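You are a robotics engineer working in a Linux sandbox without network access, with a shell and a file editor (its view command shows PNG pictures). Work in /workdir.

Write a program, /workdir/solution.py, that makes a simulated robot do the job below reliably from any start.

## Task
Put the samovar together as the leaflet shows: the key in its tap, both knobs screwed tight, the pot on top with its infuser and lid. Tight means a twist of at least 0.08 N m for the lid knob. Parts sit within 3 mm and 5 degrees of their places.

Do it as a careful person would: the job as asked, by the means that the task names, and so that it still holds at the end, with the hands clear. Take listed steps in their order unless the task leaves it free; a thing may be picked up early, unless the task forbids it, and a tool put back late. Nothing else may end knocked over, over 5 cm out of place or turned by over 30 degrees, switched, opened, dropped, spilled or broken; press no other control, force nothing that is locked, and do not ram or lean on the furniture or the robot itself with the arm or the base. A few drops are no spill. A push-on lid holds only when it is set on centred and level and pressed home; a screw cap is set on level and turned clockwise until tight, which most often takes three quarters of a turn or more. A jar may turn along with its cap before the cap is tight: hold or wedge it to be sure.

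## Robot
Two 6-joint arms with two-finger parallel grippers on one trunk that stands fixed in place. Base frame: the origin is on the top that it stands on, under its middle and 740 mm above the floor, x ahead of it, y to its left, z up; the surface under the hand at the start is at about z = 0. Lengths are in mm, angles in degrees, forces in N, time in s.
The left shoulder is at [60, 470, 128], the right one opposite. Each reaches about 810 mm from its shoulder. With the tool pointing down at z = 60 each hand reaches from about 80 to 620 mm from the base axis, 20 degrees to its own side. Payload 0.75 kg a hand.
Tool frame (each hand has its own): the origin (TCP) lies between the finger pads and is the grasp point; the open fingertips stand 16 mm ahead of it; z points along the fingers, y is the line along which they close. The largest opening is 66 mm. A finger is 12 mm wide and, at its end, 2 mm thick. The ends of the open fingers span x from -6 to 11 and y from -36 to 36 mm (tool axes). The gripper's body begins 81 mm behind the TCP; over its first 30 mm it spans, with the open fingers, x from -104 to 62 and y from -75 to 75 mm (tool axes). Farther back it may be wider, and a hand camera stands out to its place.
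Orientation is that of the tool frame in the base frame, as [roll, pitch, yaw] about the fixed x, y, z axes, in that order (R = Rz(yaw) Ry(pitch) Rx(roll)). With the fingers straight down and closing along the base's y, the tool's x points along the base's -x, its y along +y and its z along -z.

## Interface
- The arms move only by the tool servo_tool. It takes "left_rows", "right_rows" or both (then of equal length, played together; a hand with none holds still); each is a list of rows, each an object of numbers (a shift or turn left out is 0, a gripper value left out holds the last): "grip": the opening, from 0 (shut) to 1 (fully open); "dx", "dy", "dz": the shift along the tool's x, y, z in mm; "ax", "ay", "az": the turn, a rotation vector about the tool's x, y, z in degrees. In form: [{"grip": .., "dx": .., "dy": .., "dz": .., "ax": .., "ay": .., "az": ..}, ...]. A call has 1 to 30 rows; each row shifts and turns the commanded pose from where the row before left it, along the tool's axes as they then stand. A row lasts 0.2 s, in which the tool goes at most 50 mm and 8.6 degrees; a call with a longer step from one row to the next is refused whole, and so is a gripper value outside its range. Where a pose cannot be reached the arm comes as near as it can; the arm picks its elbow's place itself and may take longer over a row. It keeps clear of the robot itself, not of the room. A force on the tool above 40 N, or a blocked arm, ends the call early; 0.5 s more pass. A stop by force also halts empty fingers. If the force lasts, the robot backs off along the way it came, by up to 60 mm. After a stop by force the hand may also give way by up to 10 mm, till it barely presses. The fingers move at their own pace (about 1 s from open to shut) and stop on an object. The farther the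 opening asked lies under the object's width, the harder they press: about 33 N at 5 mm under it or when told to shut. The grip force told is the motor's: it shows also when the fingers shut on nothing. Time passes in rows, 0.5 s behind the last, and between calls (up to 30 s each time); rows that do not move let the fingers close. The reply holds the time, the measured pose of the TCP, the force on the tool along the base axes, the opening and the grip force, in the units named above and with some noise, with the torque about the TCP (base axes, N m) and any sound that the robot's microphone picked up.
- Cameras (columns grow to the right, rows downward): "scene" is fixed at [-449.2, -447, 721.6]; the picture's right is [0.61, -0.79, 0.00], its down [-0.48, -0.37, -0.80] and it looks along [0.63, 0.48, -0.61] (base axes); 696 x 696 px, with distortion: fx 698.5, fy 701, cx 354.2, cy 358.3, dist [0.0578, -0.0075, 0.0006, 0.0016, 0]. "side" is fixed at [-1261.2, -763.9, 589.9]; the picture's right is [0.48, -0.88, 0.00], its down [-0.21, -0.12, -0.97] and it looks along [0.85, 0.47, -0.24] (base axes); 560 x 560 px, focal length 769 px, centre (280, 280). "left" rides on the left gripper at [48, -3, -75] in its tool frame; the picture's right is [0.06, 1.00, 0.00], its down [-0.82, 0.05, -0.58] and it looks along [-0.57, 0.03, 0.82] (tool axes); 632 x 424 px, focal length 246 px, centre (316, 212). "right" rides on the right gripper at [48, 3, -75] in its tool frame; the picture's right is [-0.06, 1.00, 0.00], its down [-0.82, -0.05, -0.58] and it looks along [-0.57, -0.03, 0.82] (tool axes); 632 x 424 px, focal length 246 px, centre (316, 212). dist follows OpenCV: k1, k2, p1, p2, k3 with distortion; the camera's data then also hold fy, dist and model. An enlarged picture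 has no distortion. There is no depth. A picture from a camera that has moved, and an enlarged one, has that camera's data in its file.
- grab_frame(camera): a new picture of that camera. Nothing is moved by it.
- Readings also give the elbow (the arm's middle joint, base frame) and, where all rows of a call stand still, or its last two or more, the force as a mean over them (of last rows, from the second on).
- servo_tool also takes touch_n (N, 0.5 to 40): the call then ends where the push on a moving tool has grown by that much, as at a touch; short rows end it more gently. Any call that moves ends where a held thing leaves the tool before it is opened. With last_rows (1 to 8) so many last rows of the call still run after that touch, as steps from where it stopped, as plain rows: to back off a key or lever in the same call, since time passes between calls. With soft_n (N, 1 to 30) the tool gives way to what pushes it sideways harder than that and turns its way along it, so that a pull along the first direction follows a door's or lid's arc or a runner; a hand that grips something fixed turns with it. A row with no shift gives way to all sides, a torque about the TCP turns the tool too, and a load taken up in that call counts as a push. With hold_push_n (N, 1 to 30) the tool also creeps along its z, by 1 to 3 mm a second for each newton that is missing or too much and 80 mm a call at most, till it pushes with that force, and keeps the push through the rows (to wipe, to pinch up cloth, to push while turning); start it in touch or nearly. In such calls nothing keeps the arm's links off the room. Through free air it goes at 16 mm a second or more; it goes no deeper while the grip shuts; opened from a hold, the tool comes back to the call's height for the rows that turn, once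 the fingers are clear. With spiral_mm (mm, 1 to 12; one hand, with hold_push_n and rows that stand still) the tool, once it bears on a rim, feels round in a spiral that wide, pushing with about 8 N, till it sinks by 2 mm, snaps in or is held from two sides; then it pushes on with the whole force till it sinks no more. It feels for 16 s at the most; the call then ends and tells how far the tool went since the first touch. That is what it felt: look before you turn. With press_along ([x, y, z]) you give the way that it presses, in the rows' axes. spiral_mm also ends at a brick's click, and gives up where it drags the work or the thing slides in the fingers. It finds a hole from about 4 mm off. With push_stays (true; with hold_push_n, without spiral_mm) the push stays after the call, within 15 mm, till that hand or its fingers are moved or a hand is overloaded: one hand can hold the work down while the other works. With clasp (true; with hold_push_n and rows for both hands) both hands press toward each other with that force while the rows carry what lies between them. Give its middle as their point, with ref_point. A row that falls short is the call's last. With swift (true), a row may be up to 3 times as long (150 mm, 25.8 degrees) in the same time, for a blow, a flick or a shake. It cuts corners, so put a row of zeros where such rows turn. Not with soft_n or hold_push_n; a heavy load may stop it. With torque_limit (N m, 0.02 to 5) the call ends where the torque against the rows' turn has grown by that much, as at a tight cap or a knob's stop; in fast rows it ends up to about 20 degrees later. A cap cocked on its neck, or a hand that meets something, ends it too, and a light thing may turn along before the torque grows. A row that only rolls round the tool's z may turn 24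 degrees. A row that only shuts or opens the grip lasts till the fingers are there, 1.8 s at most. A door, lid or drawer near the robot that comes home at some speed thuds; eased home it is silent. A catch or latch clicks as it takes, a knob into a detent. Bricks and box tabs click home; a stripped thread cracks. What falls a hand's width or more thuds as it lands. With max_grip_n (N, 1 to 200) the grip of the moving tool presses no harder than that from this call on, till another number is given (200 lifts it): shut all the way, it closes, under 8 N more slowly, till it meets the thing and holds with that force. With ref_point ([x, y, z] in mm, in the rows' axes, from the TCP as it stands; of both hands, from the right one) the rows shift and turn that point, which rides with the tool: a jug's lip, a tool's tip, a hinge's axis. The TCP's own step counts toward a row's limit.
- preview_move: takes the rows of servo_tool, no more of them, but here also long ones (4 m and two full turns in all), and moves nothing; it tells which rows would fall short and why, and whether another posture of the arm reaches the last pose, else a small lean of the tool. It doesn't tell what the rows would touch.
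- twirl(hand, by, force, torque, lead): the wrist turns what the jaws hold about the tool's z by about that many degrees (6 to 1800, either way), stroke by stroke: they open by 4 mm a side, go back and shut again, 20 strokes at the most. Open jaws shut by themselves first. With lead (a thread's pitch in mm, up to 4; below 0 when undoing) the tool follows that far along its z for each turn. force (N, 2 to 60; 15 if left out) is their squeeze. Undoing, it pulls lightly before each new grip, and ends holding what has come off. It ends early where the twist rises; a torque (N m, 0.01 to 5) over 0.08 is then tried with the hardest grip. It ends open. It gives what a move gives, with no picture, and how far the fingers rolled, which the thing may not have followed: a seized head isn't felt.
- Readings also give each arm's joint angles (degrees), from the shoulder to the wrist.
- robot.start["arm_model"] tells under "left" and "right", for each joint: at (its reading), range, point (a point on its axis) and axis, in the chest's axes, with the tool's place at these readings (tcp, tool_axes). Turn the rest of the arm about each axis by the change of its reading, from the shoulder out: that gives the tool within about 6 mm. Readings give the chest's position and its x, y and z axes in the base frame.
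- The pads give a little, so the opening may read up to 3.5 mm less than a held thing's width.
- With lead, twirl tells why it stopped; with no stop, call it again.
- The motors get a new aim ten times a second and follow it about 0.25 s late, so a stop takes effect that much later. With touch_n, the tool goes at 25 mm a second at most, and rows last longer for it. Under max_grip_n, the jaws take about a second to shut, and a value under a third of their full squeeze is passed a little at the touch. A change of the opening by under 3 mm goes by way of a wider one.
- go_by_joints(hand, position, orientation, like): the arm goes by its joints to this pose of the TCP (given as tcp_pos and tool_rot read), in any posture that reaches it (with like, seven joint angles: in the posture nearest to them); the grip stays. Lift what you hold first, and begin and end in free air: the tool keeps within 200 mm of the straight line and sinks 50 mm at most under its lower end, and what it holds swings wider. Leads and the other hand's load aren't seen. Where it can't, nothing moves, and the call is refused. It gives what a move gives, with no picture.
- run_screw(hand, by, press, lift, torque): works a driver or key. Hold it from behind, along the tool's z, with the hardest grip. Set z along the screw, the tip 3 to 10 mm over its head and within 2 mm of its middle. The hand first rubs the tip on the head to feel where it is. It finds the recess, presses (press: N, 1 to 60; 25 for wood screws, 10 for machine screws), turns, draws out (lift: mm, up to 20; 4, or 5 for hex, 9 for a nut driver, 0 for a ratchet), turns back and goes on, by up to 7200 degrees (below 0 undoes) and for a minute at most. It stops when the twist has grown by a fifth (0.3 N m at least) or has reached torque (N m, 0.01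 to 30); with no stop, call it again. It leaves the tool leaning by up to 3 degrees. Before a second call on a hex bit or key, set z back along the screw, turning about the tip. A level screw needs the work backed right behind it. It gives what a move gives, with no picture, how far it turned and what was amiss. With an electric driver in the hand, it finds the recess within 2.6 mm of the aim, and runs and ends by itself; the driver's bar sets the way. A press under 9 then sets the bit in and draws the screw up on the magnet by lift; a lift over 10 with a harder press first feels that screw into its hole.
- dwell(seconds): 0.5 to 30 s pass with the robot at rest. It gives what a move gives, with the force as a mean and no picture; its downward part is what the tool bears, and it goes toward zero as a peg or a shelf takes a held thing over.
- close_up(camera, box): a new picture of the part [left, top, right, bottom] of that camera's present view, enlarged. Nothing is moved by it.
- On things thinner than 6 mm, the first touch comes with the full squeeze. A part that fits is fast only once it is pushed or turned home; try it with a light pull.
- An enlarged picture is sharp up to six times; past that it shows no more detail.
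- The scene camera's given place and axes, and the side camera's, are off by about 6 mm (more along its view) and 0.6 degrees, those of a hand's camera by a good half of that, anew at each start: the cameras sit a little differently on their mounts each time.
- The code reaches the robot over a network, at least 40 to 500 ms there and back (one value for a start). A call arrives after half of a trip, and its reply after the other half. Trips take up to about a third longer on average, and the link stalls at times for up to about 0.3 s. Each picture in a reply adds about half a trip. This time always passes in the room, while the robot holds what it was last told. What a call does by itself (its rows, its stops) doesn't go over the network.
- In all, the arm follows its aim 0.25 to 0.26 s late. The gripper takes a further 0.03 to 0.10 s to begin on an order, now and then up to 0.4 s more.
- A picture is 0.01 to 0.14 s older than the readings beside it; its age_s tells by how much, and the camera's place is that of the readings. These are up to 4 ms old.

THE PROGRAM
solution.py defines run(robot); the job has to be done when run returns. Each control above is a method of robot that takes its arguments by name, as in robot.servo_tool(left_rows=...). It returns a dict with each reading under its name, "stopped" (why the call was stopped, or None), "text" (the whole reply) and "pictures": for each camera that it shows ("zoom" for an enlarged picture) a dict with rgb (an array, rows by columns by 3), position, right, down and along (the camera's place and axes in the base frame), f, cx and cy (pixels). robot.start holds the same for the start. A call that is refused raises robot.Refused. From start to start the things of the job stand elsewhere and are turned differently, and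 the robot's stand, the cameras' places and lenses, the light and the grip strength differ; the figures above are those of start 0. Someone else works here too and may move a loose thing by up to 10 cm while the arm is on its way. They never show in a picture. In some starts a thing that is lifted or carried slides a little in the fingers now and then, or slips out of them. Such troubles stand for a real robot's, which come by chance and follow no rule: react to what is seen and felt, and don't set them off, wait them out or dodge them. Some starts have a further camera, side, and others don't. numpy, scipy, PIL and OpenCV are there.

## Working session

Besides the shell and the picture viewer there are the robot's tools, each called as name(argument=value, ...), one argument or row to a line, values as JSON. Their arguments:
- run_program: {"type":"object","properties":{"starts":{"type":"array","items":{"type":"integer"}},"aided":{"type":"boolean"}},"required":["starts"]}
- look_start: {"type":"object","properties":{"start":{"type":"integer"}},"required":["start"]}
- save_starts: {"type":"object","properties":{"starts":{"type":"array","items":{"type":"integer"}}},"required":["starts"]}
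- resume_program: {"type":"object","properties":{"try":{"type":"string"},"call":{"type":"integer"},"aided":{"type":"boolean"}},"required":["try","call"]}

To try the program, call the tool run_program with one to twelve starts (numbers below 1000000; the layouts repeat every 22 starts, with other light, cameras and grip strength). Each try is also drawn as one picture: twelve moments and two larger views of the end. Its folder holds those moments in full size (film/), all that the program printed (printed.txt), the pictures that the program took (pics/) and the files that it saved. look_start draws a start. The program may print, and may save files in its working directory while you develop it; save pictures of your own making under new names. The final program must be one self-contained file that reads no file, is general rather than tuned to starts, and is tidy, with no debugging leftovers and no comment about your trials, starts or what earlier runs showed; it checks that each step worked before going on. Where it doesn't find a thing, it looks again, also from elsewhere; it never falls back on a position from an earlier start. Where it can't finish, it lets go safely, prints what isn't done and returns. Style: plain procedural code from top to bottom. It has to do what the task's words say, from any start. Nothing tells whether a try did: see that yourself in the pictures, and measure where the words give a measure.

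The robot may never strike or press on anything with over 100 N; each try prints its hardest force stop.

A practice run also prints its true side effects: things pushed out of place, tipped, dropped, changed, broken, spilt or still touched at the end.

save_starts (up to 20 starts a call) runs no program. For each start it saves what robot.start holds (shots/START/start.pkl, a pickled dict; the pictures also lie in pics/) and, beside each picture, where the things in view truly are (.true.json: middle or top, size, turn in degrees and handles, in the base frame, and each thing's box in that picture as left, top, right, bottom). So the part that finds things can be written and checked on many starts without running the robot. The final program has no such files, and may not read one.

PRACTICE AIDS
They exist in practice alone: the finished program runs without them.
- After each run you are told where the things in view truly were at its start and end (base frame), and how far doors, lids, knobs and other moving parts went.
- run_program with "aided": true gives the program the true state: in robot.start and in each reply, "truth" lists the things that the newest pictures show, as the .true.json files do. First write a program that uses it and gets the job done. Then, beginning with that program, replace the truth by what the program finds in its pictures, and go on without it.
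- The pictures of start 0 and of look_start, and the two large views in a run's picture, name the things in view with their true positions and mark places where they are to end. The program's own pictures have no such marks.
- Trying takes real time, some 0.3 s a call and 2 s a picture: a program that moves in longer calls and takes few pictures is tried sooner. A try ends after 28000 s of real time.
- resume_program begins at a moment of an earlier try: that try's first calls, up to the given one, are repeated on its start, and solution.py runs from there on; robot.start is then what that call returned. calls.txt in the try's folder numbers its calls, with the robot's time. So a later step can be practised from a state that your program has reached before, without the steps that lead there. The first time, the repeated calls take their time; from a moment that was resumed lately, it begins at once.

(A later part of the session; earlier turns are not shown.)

run_program(
  starts=[224,225,226,227,228,229,230,231,232,233,234,235],
)

```text
start 224: the program ran to its end; ended at 1158 s after 838 calls; force stops 0; side effects: none; picture: runs/037_start224/film.png
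truly, at the start (base frame, mm): brass samovar middle [205.0, 24.0, 92.0], turned -91.0 degrees; tap key middle [37.0, 233.0, 38.0], turned -87.0 degrees; samovar lid middle [183.0, 297.0, 26.0], turned -87.0 degrees; samovar crown middle [94.0, -283.0, 24.0], turned -89.0 degrees; flowered samovar pot middle [255.0, -246.0, 44.0], turned -89.0 degrees; tea infuser middle [147.0, -189.0, 26.0], turned -89.0 degrees; china pot lid middle [183.0, -314.0, 21.0], turned -89.0 degrees; lid knob middle [45.0, 348.0, 18.0], turned -87.0 degrees; lid knob middle [48.0, 293.0, 18.0], turned -87.0 degrees; samovar leaflet middle [467.0, 244.0, 133.0], turned -81.0 degrees; green tray middle [133.0, 294.0, 15.0], turned -87.0 degrees; green tray middle [173.0, -246.0, 7.0], turned -89.0 degrees
truly, at the end (base frame, mm): brass samovar middle [208.0, 25.0, 92.0], turned -88.0 degrees; tap key middle [128.0, 22.0, 110.0], turned -88.0 degrees; samovar lid middle [244.0, 26.0, 198.0], turned -89.0 degrees; samovar crown middle [244.0, 26.0, 217.0], turned 26.0 degrees; flowered samovar pot middle [244.0, 25.0, 260.0], turned -89.0 degrees; tea infuser middle [244.0, 26.0, 280.0], turned 1.0 degrees; china pot lid middle [244.0, 26.0, 312.0], turned -177.0 degrees; lid knob middle [246.0, -30.0, 200.0], turned 91.0 degrees; lid knob middle [243.0, 82.0, 200.0], turned -72.0 degrees; green tray middle [173.0, -246.0, 7.0], turned -89.0 degrees; green tray middle [134.0, 295.0, 15.0], turned -87.0 degrees; samovar leaflet middle [467.0, 244.0, 133.0], turned -81.0 degrees
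The samovar is put together.

start 225: the program ran to its end; ended at 1393 s after 799 calls; force stops 0; side effects: none; picture: runs/037_start225/film.png
truly, at the start (base frame, mm): brass samovar middle [202.0, 2.0, 92.0], turned -88.0 degrees; tap key middle [34.0, 212.0, 38.0], turned -92.0 degrees; samovar lid middle [186.0, 262.0, 26.0], turned -92.0 degrees; samovar crown middle [75.0, -297.0, 24.0], turned -90.0 degrees; flowered samovar pot middle [237.0, -264.0, 44.0], turned -90.0 degrees; tea infuser middle [130.0, -204.0, 26.0], turned -90.0 degrees; china pot lid middle [163.0, -331.0, 21.0], turned -90.0 degrees; lid knob middle [53.0, 327.0, 18.0], turned -92.0 degrees; lid knob middle [51.0, 272.0, 18.0], turned -92.0 degrees; green tray middle [155.0, -263.0, 7.0], turned -90.0 degrees; green tray middle [136.0, 264.0, 15.0], turned -92.0 degrees; samovar leaflet middle [492.0, 345.0, 133.0], turned -94.0 degrees
truly, at the end (base frame, mm): brass samovar middle [202.0, 2.0, 92.0], turned -88.0 degrees; tap key middle [123.0, -2.0, 110.0], turned -87.0 degrees; samovar lid middle [240.0, 4.0, 198.0], turned -89.0 degrees; samovar crown middle [241.0, 5.0, 217.0], turned 24.0 degrees; flowered samovar pot middle [240.0, 2.0, 260.0], turned -88.0 degrees; tea infuser middle [240.0, 4.0, 280.0], turned 162.0 degrees; china pot lid middle [240.0, 4.0, 312.0], turned 43.0 degrees; lid knob middle [242.0, -52.0, 200.0], turned 100.0 degrees; lid knob middle [239.0, 60.0, 200.0], turned -64.0 degrees; green tray middle [155.0, -263.0, 7.0], turned -90.0 degrees; green tray middle [136.0, 264.0, 15.0], turned -92.0 degrees; samovar leaflet middle [492.0, 345.0, 133.0], turned -94.0 degrees
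The samovar is put together.

start 226: the program ran to its end; ended at 1502 s after 837 calls; force stops 0; side effects: none; picture: runs/037_start226/film.png
truly, at the start (base frame, mm): brass samovar middle [228.0, -4.0, 92.0], turned -86.0 degrees; tap key middle [58.0, 245.0, 38.0], turned -93.0 degrees; samovar lid middle [210.0, 293.0, 26.0], turned -93.0 degrees; samovar crown middle [84.0, -299.0, 24.0], turned -89.0 degrees; flowered samovar pot middle [245.0, -262.0, 44.0], turned -89.0 degrees; tea infuser middle [137.0, -205.0, 26.0], turned -89.0 degrees; china pot lid middle [172.0, -330.0, 21.0], turned -89.0 degrees; lid knob middle [78.0, 359.0, 18.0], turned -93.0 degrees; lid knob middle [76.0, 304.0, 18.0], turned -93.0 degrees; samovar leaflet middle [504.0, 339.0, 133.0], turned -89.0 degrees; green tray middle [160.0, 295.0, 15.0], turned -93.0 degrees; green tray middle [163.0, -262.0, 7.0], turned -89.0 degrees
truly, at the end (base frame, mm): brass samovar middle [228.0, -4.0, 92.0], turned -86.0 degrees; tap key middle [149.0, -10.0, 110.0], turned -86.0 degrees; samovar lid middle [264.0, -1.0, 198.0], turned -86.0 degrees; samovar crown middle [265.0, -1.0, 217.0], turned 107.0 degrees; flowered samovar pot middle [265.0, -2.0, 260.0], turned -85.0 degrees; tea infuser middle [265.0, -1.0, 280.0], turned 10.0 degrees; china pot lid middle [266.0, -1.0, 312.0], turned -174.0 degrees; lid knob middle [269.0, -57.0, 200.0], turned 69.0 degrees; lid knob middle [260.0, 55.0, 200.0], turned -64.0 degrees; green tray middle [161.0, 296.0, 15.0], turned -93.0 degrees; green tray middle [163.0, -262.0, 7.0], turned -89.0 degrees; samovar leaflet middle [504.0, 339.0, 133.0], turned -89.0 degrees
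The samovar is put together.

start 227: the program ran to its end; ended at 1239 s after 838 calls; force stops 0; side effects: none; picture: runs/037_start227/film.png
truly, at the start (base frame, mm): brass samovar middle [210.0, 9.0, 92.0], turned -90.0 degrees; tap key middle [34.0, 204.0, 38.0], turned -81.0 degrees; samovar lid middle [174.0, 281.0, 26.0], turned -81.0 degrees; samovar crown middle [78.0, -270.0, 24.0], turned -94.0 degrees; flowered samovar pot middle [242.0, -248.0, 44.0], turned -94.0 degrees; tea infuser middle [139.0, -181.0, 26.0], turned -94.0 degrees; china pot lid middle [164.0, -309.0, 21.0], turned -94.0 degrees; lid knob middle [32.0, 320.0, 18.0], turned -81.0 degrees; lid knob middle [40.0, 266.0, 18.0], turned -81.0 degrees; samovar leaflet middle [504.0, 319.0, 133.0], turned -78.0 degrees; green tray middle [160.0, -241.0, 7.0], turned -94.0 degrees; green tray middle [125.0, 274.0, 15.0], turned -81.0 degrees
truly, at the end (base frame, mm): brass samovar middle [213.0, 9.0, 92.0], turned -92.0 degrees; tap key middle [134.0, 10.0, 110.0], turned -91.0 degrees; samovar lid middle [249.0, 9.0, 198.0], turned -93.0 degrees; samovar crown middle [248.0, 9.0, 217.0], turned 23.0 degrees; flowered samovar pot middle [249.0, 6.0, 260.0], turned -93.0 degrees; tea infuser middle [249.0, 8.0, 280.0], turned 165.0 degrees; china pot lid middle [248.0, 8.0, 312.0], turned 2.0 degrees; lid knob middle [246.0, -47.0, 200.0], turned 100.0 degrees; lid knob middle [251.0, 65.0, 200.0], turned -54.0 degrees; green tray middle [160.0, -241.0, 7.0], turned -94.0 degrees; green tray middle [125.0, 274.0, 15.0], turned -82.0 degrees; samovar leaflet middle [504.0, 319.0, 133.0], turned -78.0 degrees
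infuser: it is no longer where it was
The samovar is put together.

start 228: the program ran to its end; ended at 1272 s after 780 calls; force stops 0; side effects: none; picture: runs/037_start228/film.png
truly, at the start (base frame, mm): brass samovar middle [201.0, 11.0, 92.0], turned -93.0 degrees; tap key middle [54.0, 208.0, 38.0], turned -93.0 degrees; samovar lid middle [206.0, 255.0, 26.0], turned -93.0 degrees; samovar crown middle [70.0, -274.0, 24.0], turned -96.0 degrees; flowered samovar pot middle [234.0, -258.0, 44.0], turned -96.0 degrees; tea infuser middle [134.0, -188.0, 26.0], turned -96.0 degrees; china pot lid middle [154.0, -316.0, 21.0], turned -96.0 degrees; lid knob middle [75.0, 322.0, 18.0], turned -93.0 degrees; lid knob middle [72.0, 267.0, 18.0], turned -93.0 degrees; green tray middle [153.0, -248.0, 7.0], turned -96.0 degrees; green tray middle [156.0, 257.0, 15.0], turned -93.0 degrees; samovar leaflet middle [520.0, 302.0, 133.0], turned -72.0 degrees
truly, at the end (base frame, mm): brass samovar middle [202.0, 11.0, 92.0], turned -91.0 degrees; tap key middle [123.0, 13.0, 110.0], turned -91.0 degrees; samovar lid middle [237.0, 9.0, 198.0], turned -92.0 degrees; samovar crown middle [238.0, 10.0, 217.0], turned 24.0 degrees; flowered samovar pot middle [239.0, 10.0, 260.0], turned -92.0 degrees; tea infuser middle [239.0, 11.0, 280.0], turned 16.0 degrees; china pot lid middle [238.0, 11.0, 312.0], turned -179.0 degrees; lid knob middle [236.0, -47.0, 200.0], turned 141.0 degrees; lid knob middle [239.0, 65.0, 200.0], turned -103.0 degrees; green tray middle [157.0, 259.0, 15.0], turned -94.0 degrees; green tray middle [153.0, -248.0, 7.0], turned -96.0 degrees; samovar leaflet middle [520.0, 302.0, 133.0], turned -72.0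 degrees
right knob: it is no longer where it was
The samovar is put together.

start 229: the program ran to its end; ended at 1390 s after 826 calls; force stops 0; side effects: none; picture: runs/037_start229/film.png
truly, at the start (base frame, mm): brass samovar middle [216.0, -11.0, 92.0], turned -91.0 degrees; tap key middle [53.0, 210.0, 38.0], turned -81.0 degrees; samovar lid middle [192.0, 287.0, 26.0], turned -81.0 degrees; samovar crown middle [78.0, -308.0, 24.0], turned -83.0 degrees; flowered samovar pot middle [235.0, -255.0, 44.0], turned -83.0 degrees; tea infuser middle [122.0, -209.0, 26.0], turned -83.0 degrees; china pot lid middle [169.0, -330.0, 21.0], turned -83.0 degrees; lid knob middle [50.0, 326.0, 18.0], turned -81.0 degrees; lid knob middle [58.0, 272.0, 18.0], turned -81.0 degrees; samovar leaflet middle [480.0, 324.0, 133.0], turned -95.0 degrees; green tray middle [153.0, -263.0, 7.0], turned -83.0 degrees; green tray middle [143.0, 280.0, 15.0], turned -81.0 degrees
truly, at the end (base frame, mm): brass samovar middle [217.0, -10.0, 92.0], turned -90.0 degrees; tap key middle [138.0, -11.0, 110.0], turned -90.0 degrees; samovar lid middle [254.0, -10.0, 198.0], turned -89.0 degrees; samovar crown middle [255.0, -10.0, 217.0], turned 119.0 degrees; flowered samovar pot middle [253.0, -12.0, 260.0], turned -90.0 degrees; tea infuser middle [254.0, -10.0, 280.0], turned 6.0 degrees; china pot lid middle [255.0, -10.0, 312.0], turned -171.0 degrees; lid knob middle [255.0, -66.0, 200.0], turned 114.0 degrees; lid knob middle [254.0, 46.0, 200.0], turned -69.0 degrees; green tray middle [153.0, -263.0, 7.0], turned -83.0 degrees; green tray middle [143.0, 280.0, 15.0], turned -81.0 degrees; samovar leaflet middle [480.0, 324.0, 133.0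], turned -95.0 degrees
The samovar is put together.

start 230: the program ran to its end; ended at 1280 s after 850 calls; force stops 0; side effects: none; picture: runs/037_start230/film.png
truly, at the start (base frame, mm): brass samovar middle [217.0, -11.0, 92.0], turned -91.0 degrees; tap key middle [72.0, 209.0, 38.0], turned -85.0 degrees; samovar lid middle [217.0, 276.0, 26.0], turned -85.0 degrees; samovar crown middle [78.0, -280.0, 24.0], turned -90.0 degrees; flowered samovar pot middle [240.0, -246.0, 44.0], turned -90.0 degrees; tea infuser middle [133.0, -187.0, 26.0], turned -90.0 degrees; china pot lid middle [166.0, -313.0, 21.0], turned -90.0 degrees; lid knob middle [77.0, 325.0, 18.0], turned -85.0 degrees; lid knob middle [82.0, 270.0, 18.0], turned -85.0 degrees; green tray middle [158.0, -245.0, 7.0], turned -90.0 degrees; samovar leaflet middle [520.0, 252.0, 133.0], turned -85.0 degrees; green tray middle [167.0, 272.0, 15.0], turned -85.0 degrees
truly, at the end (base frame, mm): brass samovar middle [219.0, -11.0, 92.0], turned -92.0 degrees; tap key middle [139.0, -9.0, 110.0], turned -92.0 degrees; samovar lid middle [254.0, -12.0, 198.0], turned -92.0 degrees; samovar crown middle [255.0, -12.0, 217.0], turned -169.0 degrees; flowered samovar pot middle [256.0, -13.0, 260.0], turned -92.0 degrees; tea infuser middle [255.0, -12.0, 280.0], turned 28.0 degrees; china pot lid middle [254.0, -12.0, 312.0], turned 17.0 degrees; lid knob middle [252.0, -68.0, 200.0], turned 100.0 degrees; lid knob middle [256.0, 44.0, 200.0], turned -77.0 degrees; green tray middle [167.0, 274.0, 15.0], turned -86.0 degrees; green tray middle [158.0, -245.0, 7.0], turned -90.0 degrees; samovar leaflet middle [520.0, 252.0, 133.0], turned -85.0 degrees
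lid: stopped in row 9 (left hand): the held thing left the tool; the commanded pose is now the measured one
The samovar is put together.

start 231: the program ran to its end; ended at 1168 s after 755 calls; force stops 0; side effects: none; picture: runs/037_start231/film.png
truly, at the start (base frame, mm): brass samovar middle [198.0, 29.0, 92.0], turned -92.0 degrees; tap key middle [73.0, 219.0, 38.0], turned -83.0 degrees; samovar lid middle [216.0, 291.0, 26.0], turned -83.0 degrees; samovar crown middle [76.0, -289.0, 24.0], turned -91.0 degrees; flowered samovar pot middle [239.0, -259.0, 44.0], turned -91.0 degrees; tea infuser middle [133.0, -197.0, 26.0], turned -91.0 degrees; china pot lid middle [164.0, -324.0, 21.0], turned -91.0 degrees; lid knob middle [75.0, 335.0, 18.0], turned -83.0 degrees; lid knob middle [81.0, 280.0, 18.0], turned -83.0 degrees; samovar leaflet middle [495.0, 242.0, 133.0], turned -99.0 degrees; green tray middle [157.0, -256.0, 7.0], turned -91.0 degrees; green tray middle [166.0, 285.0, 15.0], turned -83.0 degrees
truly, at the end (base frame, mm): brass samovar middle [198.0, 28.0, 92.0], turned -92.0 degrees; tap key middle [119.0, 31.0, 110.0], turned -92.0 degrees; samovar lid middle [233.0, 27.0, 198.0], turned -94.0 degrees; samovar crown middle [233.0, 27.0, 217.0], turned 27.0 degrees; flowered samovar pot middle [233.0, 27.0, 260.0], turned -92.0 degrees; tea infuser middle [233.0, 28.0, 280.0], turned 159.0 degrees; china pot lid middle [233.0, 27.0, 312.0], turned -173.0 degrees; lid knob middle [229.0, -29.0, 200.0], turned 79.0 degrees; lid knob middle [237.0, 83.0, 200.0], turned -62.0 degrees; green tray middle [166.0, 285.0, 15.0], turned -83.0 degrees; green tray middle [157.0, -256.0, 7.0], turned -91.0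 degrees; samovar leaflet middle [495.0, 242.0, 133.0], turned -99.0 degrees
The samovar is put together.

start 232: the program ran to its end; ended at 1178 s after 846 calls; force stops 0; side effects: none; picture: runs/037_start232/film.png
truly, at the start (base frame, mm): brass samovar middle [203.0, 32.0, 92.0], turned -87.0 degrees; tap key middle [41.0, 237.0, 38.0], turned -91.0 degrees; samovar lid middle [192.0, 290.0, 26.0], turned -91.0 degrees; samovar crown middle [83.0, -281.0, 24.0], turned -85.0 degrees; flowered samovar pot middle [241.0, -233.0, 44.0], turned -85.0 degrees; tea infuser middle [129.0, -183.0, 26.0], turned -85.0 degrees; china pot lid middle [173.0, -306.0, 21.0], turned -85.0 degrees; lid knob middle [58.0, 352.0, 18.0], turned -91.0 degrees; lid knob middle [57.0, 297.0, 18.0], turned -91.0 degrees; samovar leaflet middle [488.0, 336.0, 133.0], turned -87.0 degrees; green tray middle [142.0, 291.0, 15.0], turned -91.0 degrees; green tray middle [159.0, -239.0, 7.0], turned -85.0 degrees
truly, at the end (base frame, mm): brass samovar middle [203.0, 32.0, 92.0], turned -87.0 degrees; tap key middle [124.0, 28.0, 110.0], turned -88.0 degrees; samovar lid middle [239.0, 35.0, 198.0], turned -90.0 degrees; samovar crown middle [239.0, 35.0, 217.0], turned 142.0 degrees; flowered samovar pot middle [240.0, 35.0, 260.0], turned -88.0 degrees; tea infuser middle [241.0, 35.0, 280.0], turned 164.0 degrees; china pot lid middle [240.0, 35.0, 312.0], turned -155.0 degrees; lid knob middle [239.0, -21.0, 200.0], turned 81.0 degrees; lid knob middle [239.0, 91.0, 200.0], turned -79.0 degrees; green tray middle [142.0, 292.0, 15.0], turned -91.0 degrees; green tray middle [159.0, -239.0, 7.0], turned -85.0 degrees; samovar leaflet middle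 [488.0, 336.0, 133.0], turned -87.0 degrees
The samovar is put together.

start 233: the program ran to its end; ended at 1128 s after 787 calls; force stops 0; side effects: none; picture: runs/037_start233/film.png
truly, at the start (base frame, mm): brass samovar middle [201.0, 33.0, 92.0], turned -87.0 degrees; tap key middle [25.0, 234.0, 38.0], turned -87.0 degrees; samovar lid middle [172.0, 296.0, 26.0], turned -87.0 degrees; samovar crown middle [109.0, -324.0, 24.0], turned -73.0 degrees; flowered samovar pot middle [255.0, -245.0, 44.0], turned -73.0 degrees; tea infuser middle [135.0, -219.0, 26.0], turned -73.0 degrees; china pot lid middle [203.0, -330.0, 21.0], turned -73.0 degrees; lid knob middle [34.0, 350.0, 18.0], turned -87.0 degrees; lid knob middle [37.0, 295.0, 18.0], turned -87.0 degrees; samovar leaflet middle [474.0, 308.0, 133.0], turned -90.0 degrees; green tray middle [122.0, 294.0, 15.0], turned -87.0 degrees; green tray middle [176.0, -267.0, 7.0], turned -73.0 degrees
truly, at the end (base frame, mm): brass samovar middle [201.0, 33.0, 92.0], turned -86.0 degrees; tap key middle [122.0, 28.0, 110.0], turned -87.0 degrees; samovar lid middle [239.0, 36.0, 198.0], turned -87.0 degrees; samovar crown middle [239.0, 36.0, 217.0], turned 51.0 degrees; flowered samovar pot middle [238.0, 35.0, 260.0], turned -87.0 degrees; tea infuser middle [239.0, 37.0, 280.0], turned -170.0 degrees; china pot lid middle [239.0, 36.0, 312.0], turned -140.0 degrees; lid knob middle [241.0, -20.0, 200.0], turned 89.0 degrees; lid knob middle [236.0, 92.0, 200.0], turned -58.0 degrees; green tray middle [176.0, -267.0, 7.0], turned -73.0 degrees; green tray middle [122.0, 295.0, 15.0], turned -88.0 degrees; samovar leaflet middle [474.0, 308.0, 133.0], turned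 -90.0 degrees
The samovar is put together.

start 234: the program ran to its end; ended at 1346 s after 893 calls; force stops 0; side effects: none; picture: runs/037_start234/film.png
truly, at the start (base frame, mm): brass samovar middle [197.0, -5.0, 92.0], turned -88.0 degrees; tap key middle [60.0, 212.0, 38.0], turned -93.0 degrees; samovar lid middle [213.0, 260.0, 26.0], turned -93.0 degrees; samovar crown middle [105.0, -303.0, 24.0], turned -86.0 degrees; flowered samovar pot middle [264.0, -258.0, 44.0], turned -86.0 degrees; tea infuser middle [153.0, -206.0, 26.0], turned -86.0 degrees; china pot lid middle [195.0, -330.0, 21.0], turned -86.0 degrees; lid knob middle [81.0, 326.0, 18.0], turned -93.0 degrees; lid knob middle [78.0, 271.0, 18.0], turned -93.0 degrees; samovar leaflet middle [512.0, 306.0, 133.0], turned -81.0 degrees; green tray middle [182.0, -262.0, 7.0], turned -86.0 degrees; green tray middle [163.0, 262.0, 15.0], turned -93.0 degrees
truly, at the end (base frame, mm): brass samovar middle [200.0, -5.0, 92.0], turned -92.0 degrees; tap key middle [121.0, -2.0, 110.0], turned -92.0 degrees; samovar lid middle [236.0, -8.0, 198.0], turned -92.0 degrees; samovar crown middle [235.0, -8.0, 217.0], turned -167.0 degrees; flowered samovar pot middle [237.0, -8.0, 260.0], turned -91.0 degrees; tea infuser middle [236.0, -8.0, 280.0], turned 179.0 degrees; china pot lid middle [236.0, -8.0, 312.0], turned -168.0 degrees; lid knob middle [238.0, 48.0, 200.0], turned 77.0 degrees; lid knob middle [233.0, -64.0, 200.0], turned -5.0 degrees; green tray middle [163.0, 263.0, 15.0], turned -93.0 degrees; green tray middle [182.0, -262.0, 7.0], turned -86.0 degrees; samovar leaflet middle [512.0, 306.0, 133.0], turned -81.0 degrees
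The samovar is put together.

start 235: the program ran to its end; ended at 1581 s after 841 calls; force stops 0; side effects: none; picture: runs/037_start235/film.png
truly, at the start (base frame, mm): brass samovar middle [197.0, -2.0, 92.0], turned -94.0 degrees; tap key middle [36.0, 228.0, 38.0], turned -93.0 degrees; samovar lid middle [188.0, 276.0, 26.0], turned -93.0 degrees; samovar crown middle [90.0, -305.0, 24.0], turned -85.0 degrees; flowered samovar pot middle [249.0, -258.0, 44.0], turned -85.0 degrees; tea infuser middle [137.0, -208.0, 26.0], turned -85.0 degrees; china pot lid middle [180.0, -331.0, 21.0], turned -85.0 degrees; lid knob middle [56.0, 342.0, 18.0], turned -93.0 degrees; lid knob middle [53.0, 287.0, 18.0], turned -93.0 degrees; samovar leaflet middle [505.0, 268.0, 133.0], turned -101.0 degrees; green tray middle [167.0, -264.0, 7.0], turned -85.0 degrees; green tray middle [138.0, 279.0, 15.0], turned -93.0 degrees
truly, at the end (base frame, mm): brass samovar middle [197.0, -2.0, 92.0], turned -94.0 degrees; tap key middle [118.0, 3.0, 110.0], turned -93.0 degrees; samovar lid middle [233.0, -5.0, 198.0], turned -94.0 degrees; samovar crown middle [233.0, -4.0, 217.0], turned 132.0 degrees; flowered samovar pot middle [235.0, -5.0, 260.0], turned -93.0 degrees; tea infuser middle [234.0, -4.0, 280.0], turned 11.0 degrees; china pot lid middle [233.0, -4.0, 312.0], turned -159.0 degrees; lid knob middle [230.0, -61.0, 200.0], turned 74.0 degrees; lid knob middle [237.0, 51.0, 200.0], turned -76.0 degrees; green tray middle [167.0, -264.0, 7.0], turned -85.0 degrees; green tray middle [138.0, 279.0, 15.0], turned -93.0 degrees; samovar leaflet middle [505.0, 268.0, 133.0], turned -101.0 degrees
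The samovar is put together.
```

```bash
cd /workdir && cmp solution.py solution_037.py && echo same && cat ends.py && ls | head -100
```

```text
same
"""Offsets of the reported true end poses from their places. Rows: x y z yaw of body, key, lid, crown, pot, infuser, pot lid, knob, knob."""
import sys, numpy as np
names = 'key lid crown pot infuser potlid knob knob'.split()
for line in open(sys.argv[1]):
    if not line.strip(): continue
    s, rest = line.split(':')
    r = np.array([[float(v) for v in item.split()] for item in rest.split(',')])
    a = np.radians(r[0, 3]); R = np.array([[np.cos(a), -np.sin(a)], [np.sin(a), np.cos(a)]])
    axis = r[0, :2] + R @ (0, 36.3)
    b = np.radians(r[2, 3]); L = np.array([np.cos(b), np.sin(b)])
    want = [(*(axis + R @ (0, -115.5)), 109.6), (*axis, 197.9), (*axis, 217.5), (*(axis + R @ (0.95, 0)), 260.3), (*axis, 280.2), (*axis, 312)]
    off = [np.linalg.norm(r[i + 1, :3] - w) for i, w in enumerate(want)]
    off += [min(np.linalg.norm(r[i, :3] - (*(r[2, :2] + k * 55.7 * L), 200.4)) for k in (1, -1)) for i in (7, 8)]
    yaw = lambda i, m: (r[i, 3] - r[0, 3] + m / 2) % m - m / 2
    print(s, ' '.join(f'{n} {o:.1f}' for n, o in zip(names, off)), f'| max {max(off):.1f} | yaw key {yaw(1,180):.0f} lid {yaw(2,360):.0f} pot {yaw(4,360):.0f}')
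build.sh
dev.py
drop_key.py
drop_stat.py
drop_test.py
e1.py
ed.py
ends.py
ends032.txt
ends033.txt
mk.sh
mock.py
mont.py
p
p_026
p_027
p_029
p_030
p_032
p_033
p_034
p_037
p_before_tipped
pics
prev_test.py
runs
sh2.py
shots
show.py
solution.py
solution_033.py
solution_037.py
src
stack.py
stack2.py
start0
summ.py
t1.py
t10.py
t11.py
t12.py
t13.py
t14.py
t15.py
t16.py
t17.py
t18.py
t19.py
t2.py
t20.py
t21.py
t22.py
t23.py
t24.py
t25.py
t26.py
t27.py
t28.py
t29.py
t3.py
t30.py
t31.py
t32.py
t33.py
t34.py
t35.py
t36.py
t37.py
t38.py
t39.py
t4.py
t40.py
t41.py
t42.py
t43.py
t5.py
t6.py
t7.py
t8.py
t9.py
tools_m.py
tr.sh
trace.py
v
v1.py
v2.py
```

```bash
cd /workdir && ls runs | tail -30 && ls ends*.txt && head -3 $(ls ends*.txt | tail -1)
```

```text
034_start182
034_start183
034_start184
034_start215
035_start182
035_start183
035_start184
035_start185
035_start186
035_start187
036_start185
036_start187
036_start188
036_start189
036_start190
036_start191
036_start192
036_start193
037_start224
037_start225
037_start226
037_start227
037_start228
037_start229
037_start230
037_start231
037_start232
037_start233
037_start234
037_start235
ends032.txt
ends033.txt
212: 200 -4 92 -88, 121 -8 110 -88, 236 -3 198 -88, 237 -3 217 -4, 236 -5 260 -87, 236 -3 280 176, 236 -2 312 -163, 234 53 200 82, 238 -58 200 9
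213: 197 -2 92 -94, 118 4 110 -93, 234 -4 198 -94, 234 -4 217 123, 234 -5 260 -94, 234 -4 280 13, 235 -4 312 30, 230 -59 200 71, 238 52 200 -73
214: 203 36 92 -92, 124 39 110 -91, 239 37 198 -93, 239 37 217 168, 239 34 260 -93, 239 36 280 -171, 240 37 312 -138, 236 -19 200 163, 242 93 200 -85
```

```bash
cd /workdir && cat > ends037.txt <<'EOF'
224: 208 25 92 -88, 128 22 110 -88, 244 26 198 -89, 244 26 217 26, 244 25 260 -89, 244 26 280 1, 244 26 312 -177, 246 -30 200 91, 243 82 200 -72
225: 202 2 92 -88, 123 -2 110 -87, 240 4 198 -89, 241 5 217 24, 240 2 260 -88, 240 4 280 162, 240 4 312 43, 242 -52 200 100, 239 60 200 -64
226: 228 -4 92 -86, 149 -10 110 -86, 264 -1 198 -86, 265 -1 217 107, 265 -2 260 -85, 265 -1 280 10, 266 -1 312 -174, 269 -57 200 69, 260 55 200 -64
227: 213 9 92 -92, 134 10 110 -91, 249 9 198 -93, 248 9 217 23, 249 6 260 -93, 249 8 280 165, 248 8 312 2, 246 -47 200 100, 251 65 200 -54
228: 202 11 92 -91, 123 13 110 -91, 237 9 198 -92, 238 10 217 24, 239 10 260 -92, 239 11 280 16, 238 11 312 -179, 236 -47 200 141, 239 65 200 -103
229: 217 -10 92 -90, 138 -11 110 -90, 254 -10 198 -89, 255 -10 217 119, 253 -12 260 -90, 254 -10 280 6, 255 -10 312 -171, 255 -66 200 114, 254 46 200 -69
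230: 219 -11 92 -92, 139 -9 110 -92, 254 -12 198 -92, 255 -12 217 -169, 256 -13 260 -92, 255 -12 280 28, 254 -12 312 17, 252 -68 200 100, 256 44 200 -77
231: 198 28 92 -92, 119 31 110 -92, 233 27 198 -94, 233 27 217 27, 233 27 260 -92, 233 28 280 159, 233 27 312 -173, 229 -29 200 79, 237 83 200 -62
232: 203 32 92 -87, 124 28 110 -88, 239 35 198 -90, 239 35 217 142, 240 35 260 -88, 241 35 280 164, 240 35 312 -155, 239 -21 200 81, 239 91 200 -79
233: 201 33 92 -86, 122 28 110 -87, 239 36 198 -87, 239 36 217 51, 238 35 260 -87, 239 37 280 -170, 239 36 312 -140, 241 -20 200 89, 236 92 200 -58
234: 200 -5 92 -92, 121 -2 110 -92, 236 -8 198 -92, 235 -8 217 -167, 237 -8 260 -91, 236 -8 280 179, 236 -8 312 -168, 238 48 200 77, 233 -64 200 -5
235: 197 -2 92 -94, 118 3 110 -93, 233 -5 198 -94, 233 -4 217 132, 235 -5 260 -93, 234 -4 280 11, 233 -4 312 -159, 230 -61 200 74, 237 51 200 -76
EOF
python ends.py ends037.txt; ls runs/037_start225; cat runs/037_start225/printed.txt
```

```text
224 key 1.0 lid 0.4 crown 0.6 pot 0.5 infuser 0.4 potlid 0.4 knob 1.1 knob 0.5 | max 1.1 | yaw key 0 lid -1 pot -1
225 key 1.3 lid 1.9 crown 3.3 pot 1.7 infuser 1.9 potlid 1.9 knob 1.1 knob 0.5 | max 3.3 | yaw key 1 lid -1 pot 0
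226 key 0.6 lid 0.5 crown 1.0 pot 0.9 infuser 0.9 potlid 1.8 knob 1.3 knob 0.6 | max 1.8 | yaw key 0 lid 0 pot 1
227 key 1.8 lid 1.3 crown 1.9 pot 0.9 infuser 0.4 potlid 1.3 knob 0.6 knob 1.1 | max 1.9 | yaw key 1 lid -1 pot -1
228 key 0.8 lid 1.9 crown 0.7 pot 1.0 infuser 1.0 potlid 0.7 knob 1.1 knob 0.5 | max 1.9 | yaw key 0 lid -1 pot -1
229 key 1.1 lid 0.7 crown 1.8 pot 1.1 infuser 0.7 potlid 1.7 knob 0.5 knob 1.1 | max 1.8 | yaw key 0 lid 1 pot 0
230 key 1.2 lid 1.3 crown 0.6 pot 0.8 infuser 0.4 potlid 1.3 knob 0.5 knob 0.5 | max 1.3 | yaw key 0 lid 0 pot 0
231 key 0.5 lid 1.3 crown 1.4 pot 1.8 infuser 1.8 potlid 1.3 knob 0.6 knob 0.6 | max 1.8 | yaw key 0 lid -2 pot 0
232 key 0.4 lid 1.1 crown 1.2 pot 2.2 infuser 2.1 potlid 1.3 knob 0.5 knob 0.5 | max 2.2 | yaw key -1 lid -3 pot -1
233 key 0.7 lid 1.9 crown 1.9 pot 0.9 infuser 2.3 potlid 1.8 knob 1.1 knob 0.6 | max 2.3 | yaw key -1 lid -1 pot -1
234 key 0.5 lid 1.8 crown 2.2 pot 1.1 infuser 1.8 potlid 1.8 knob 0.5 knob 1.2 | max 2.2 | yaw key 0 lid 0 pot 1
235 key 0.7 lid 0.5 crown 0.8 pot 1.9 infuser 1.0 potlid 0.6 knob 1.1 knob 0.6 | max 1.9 | yaw key 1 lid 0 pot 1
calls.txt
film
film.png
pics
printed.txt
solution.py
The samovar is put together.
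```

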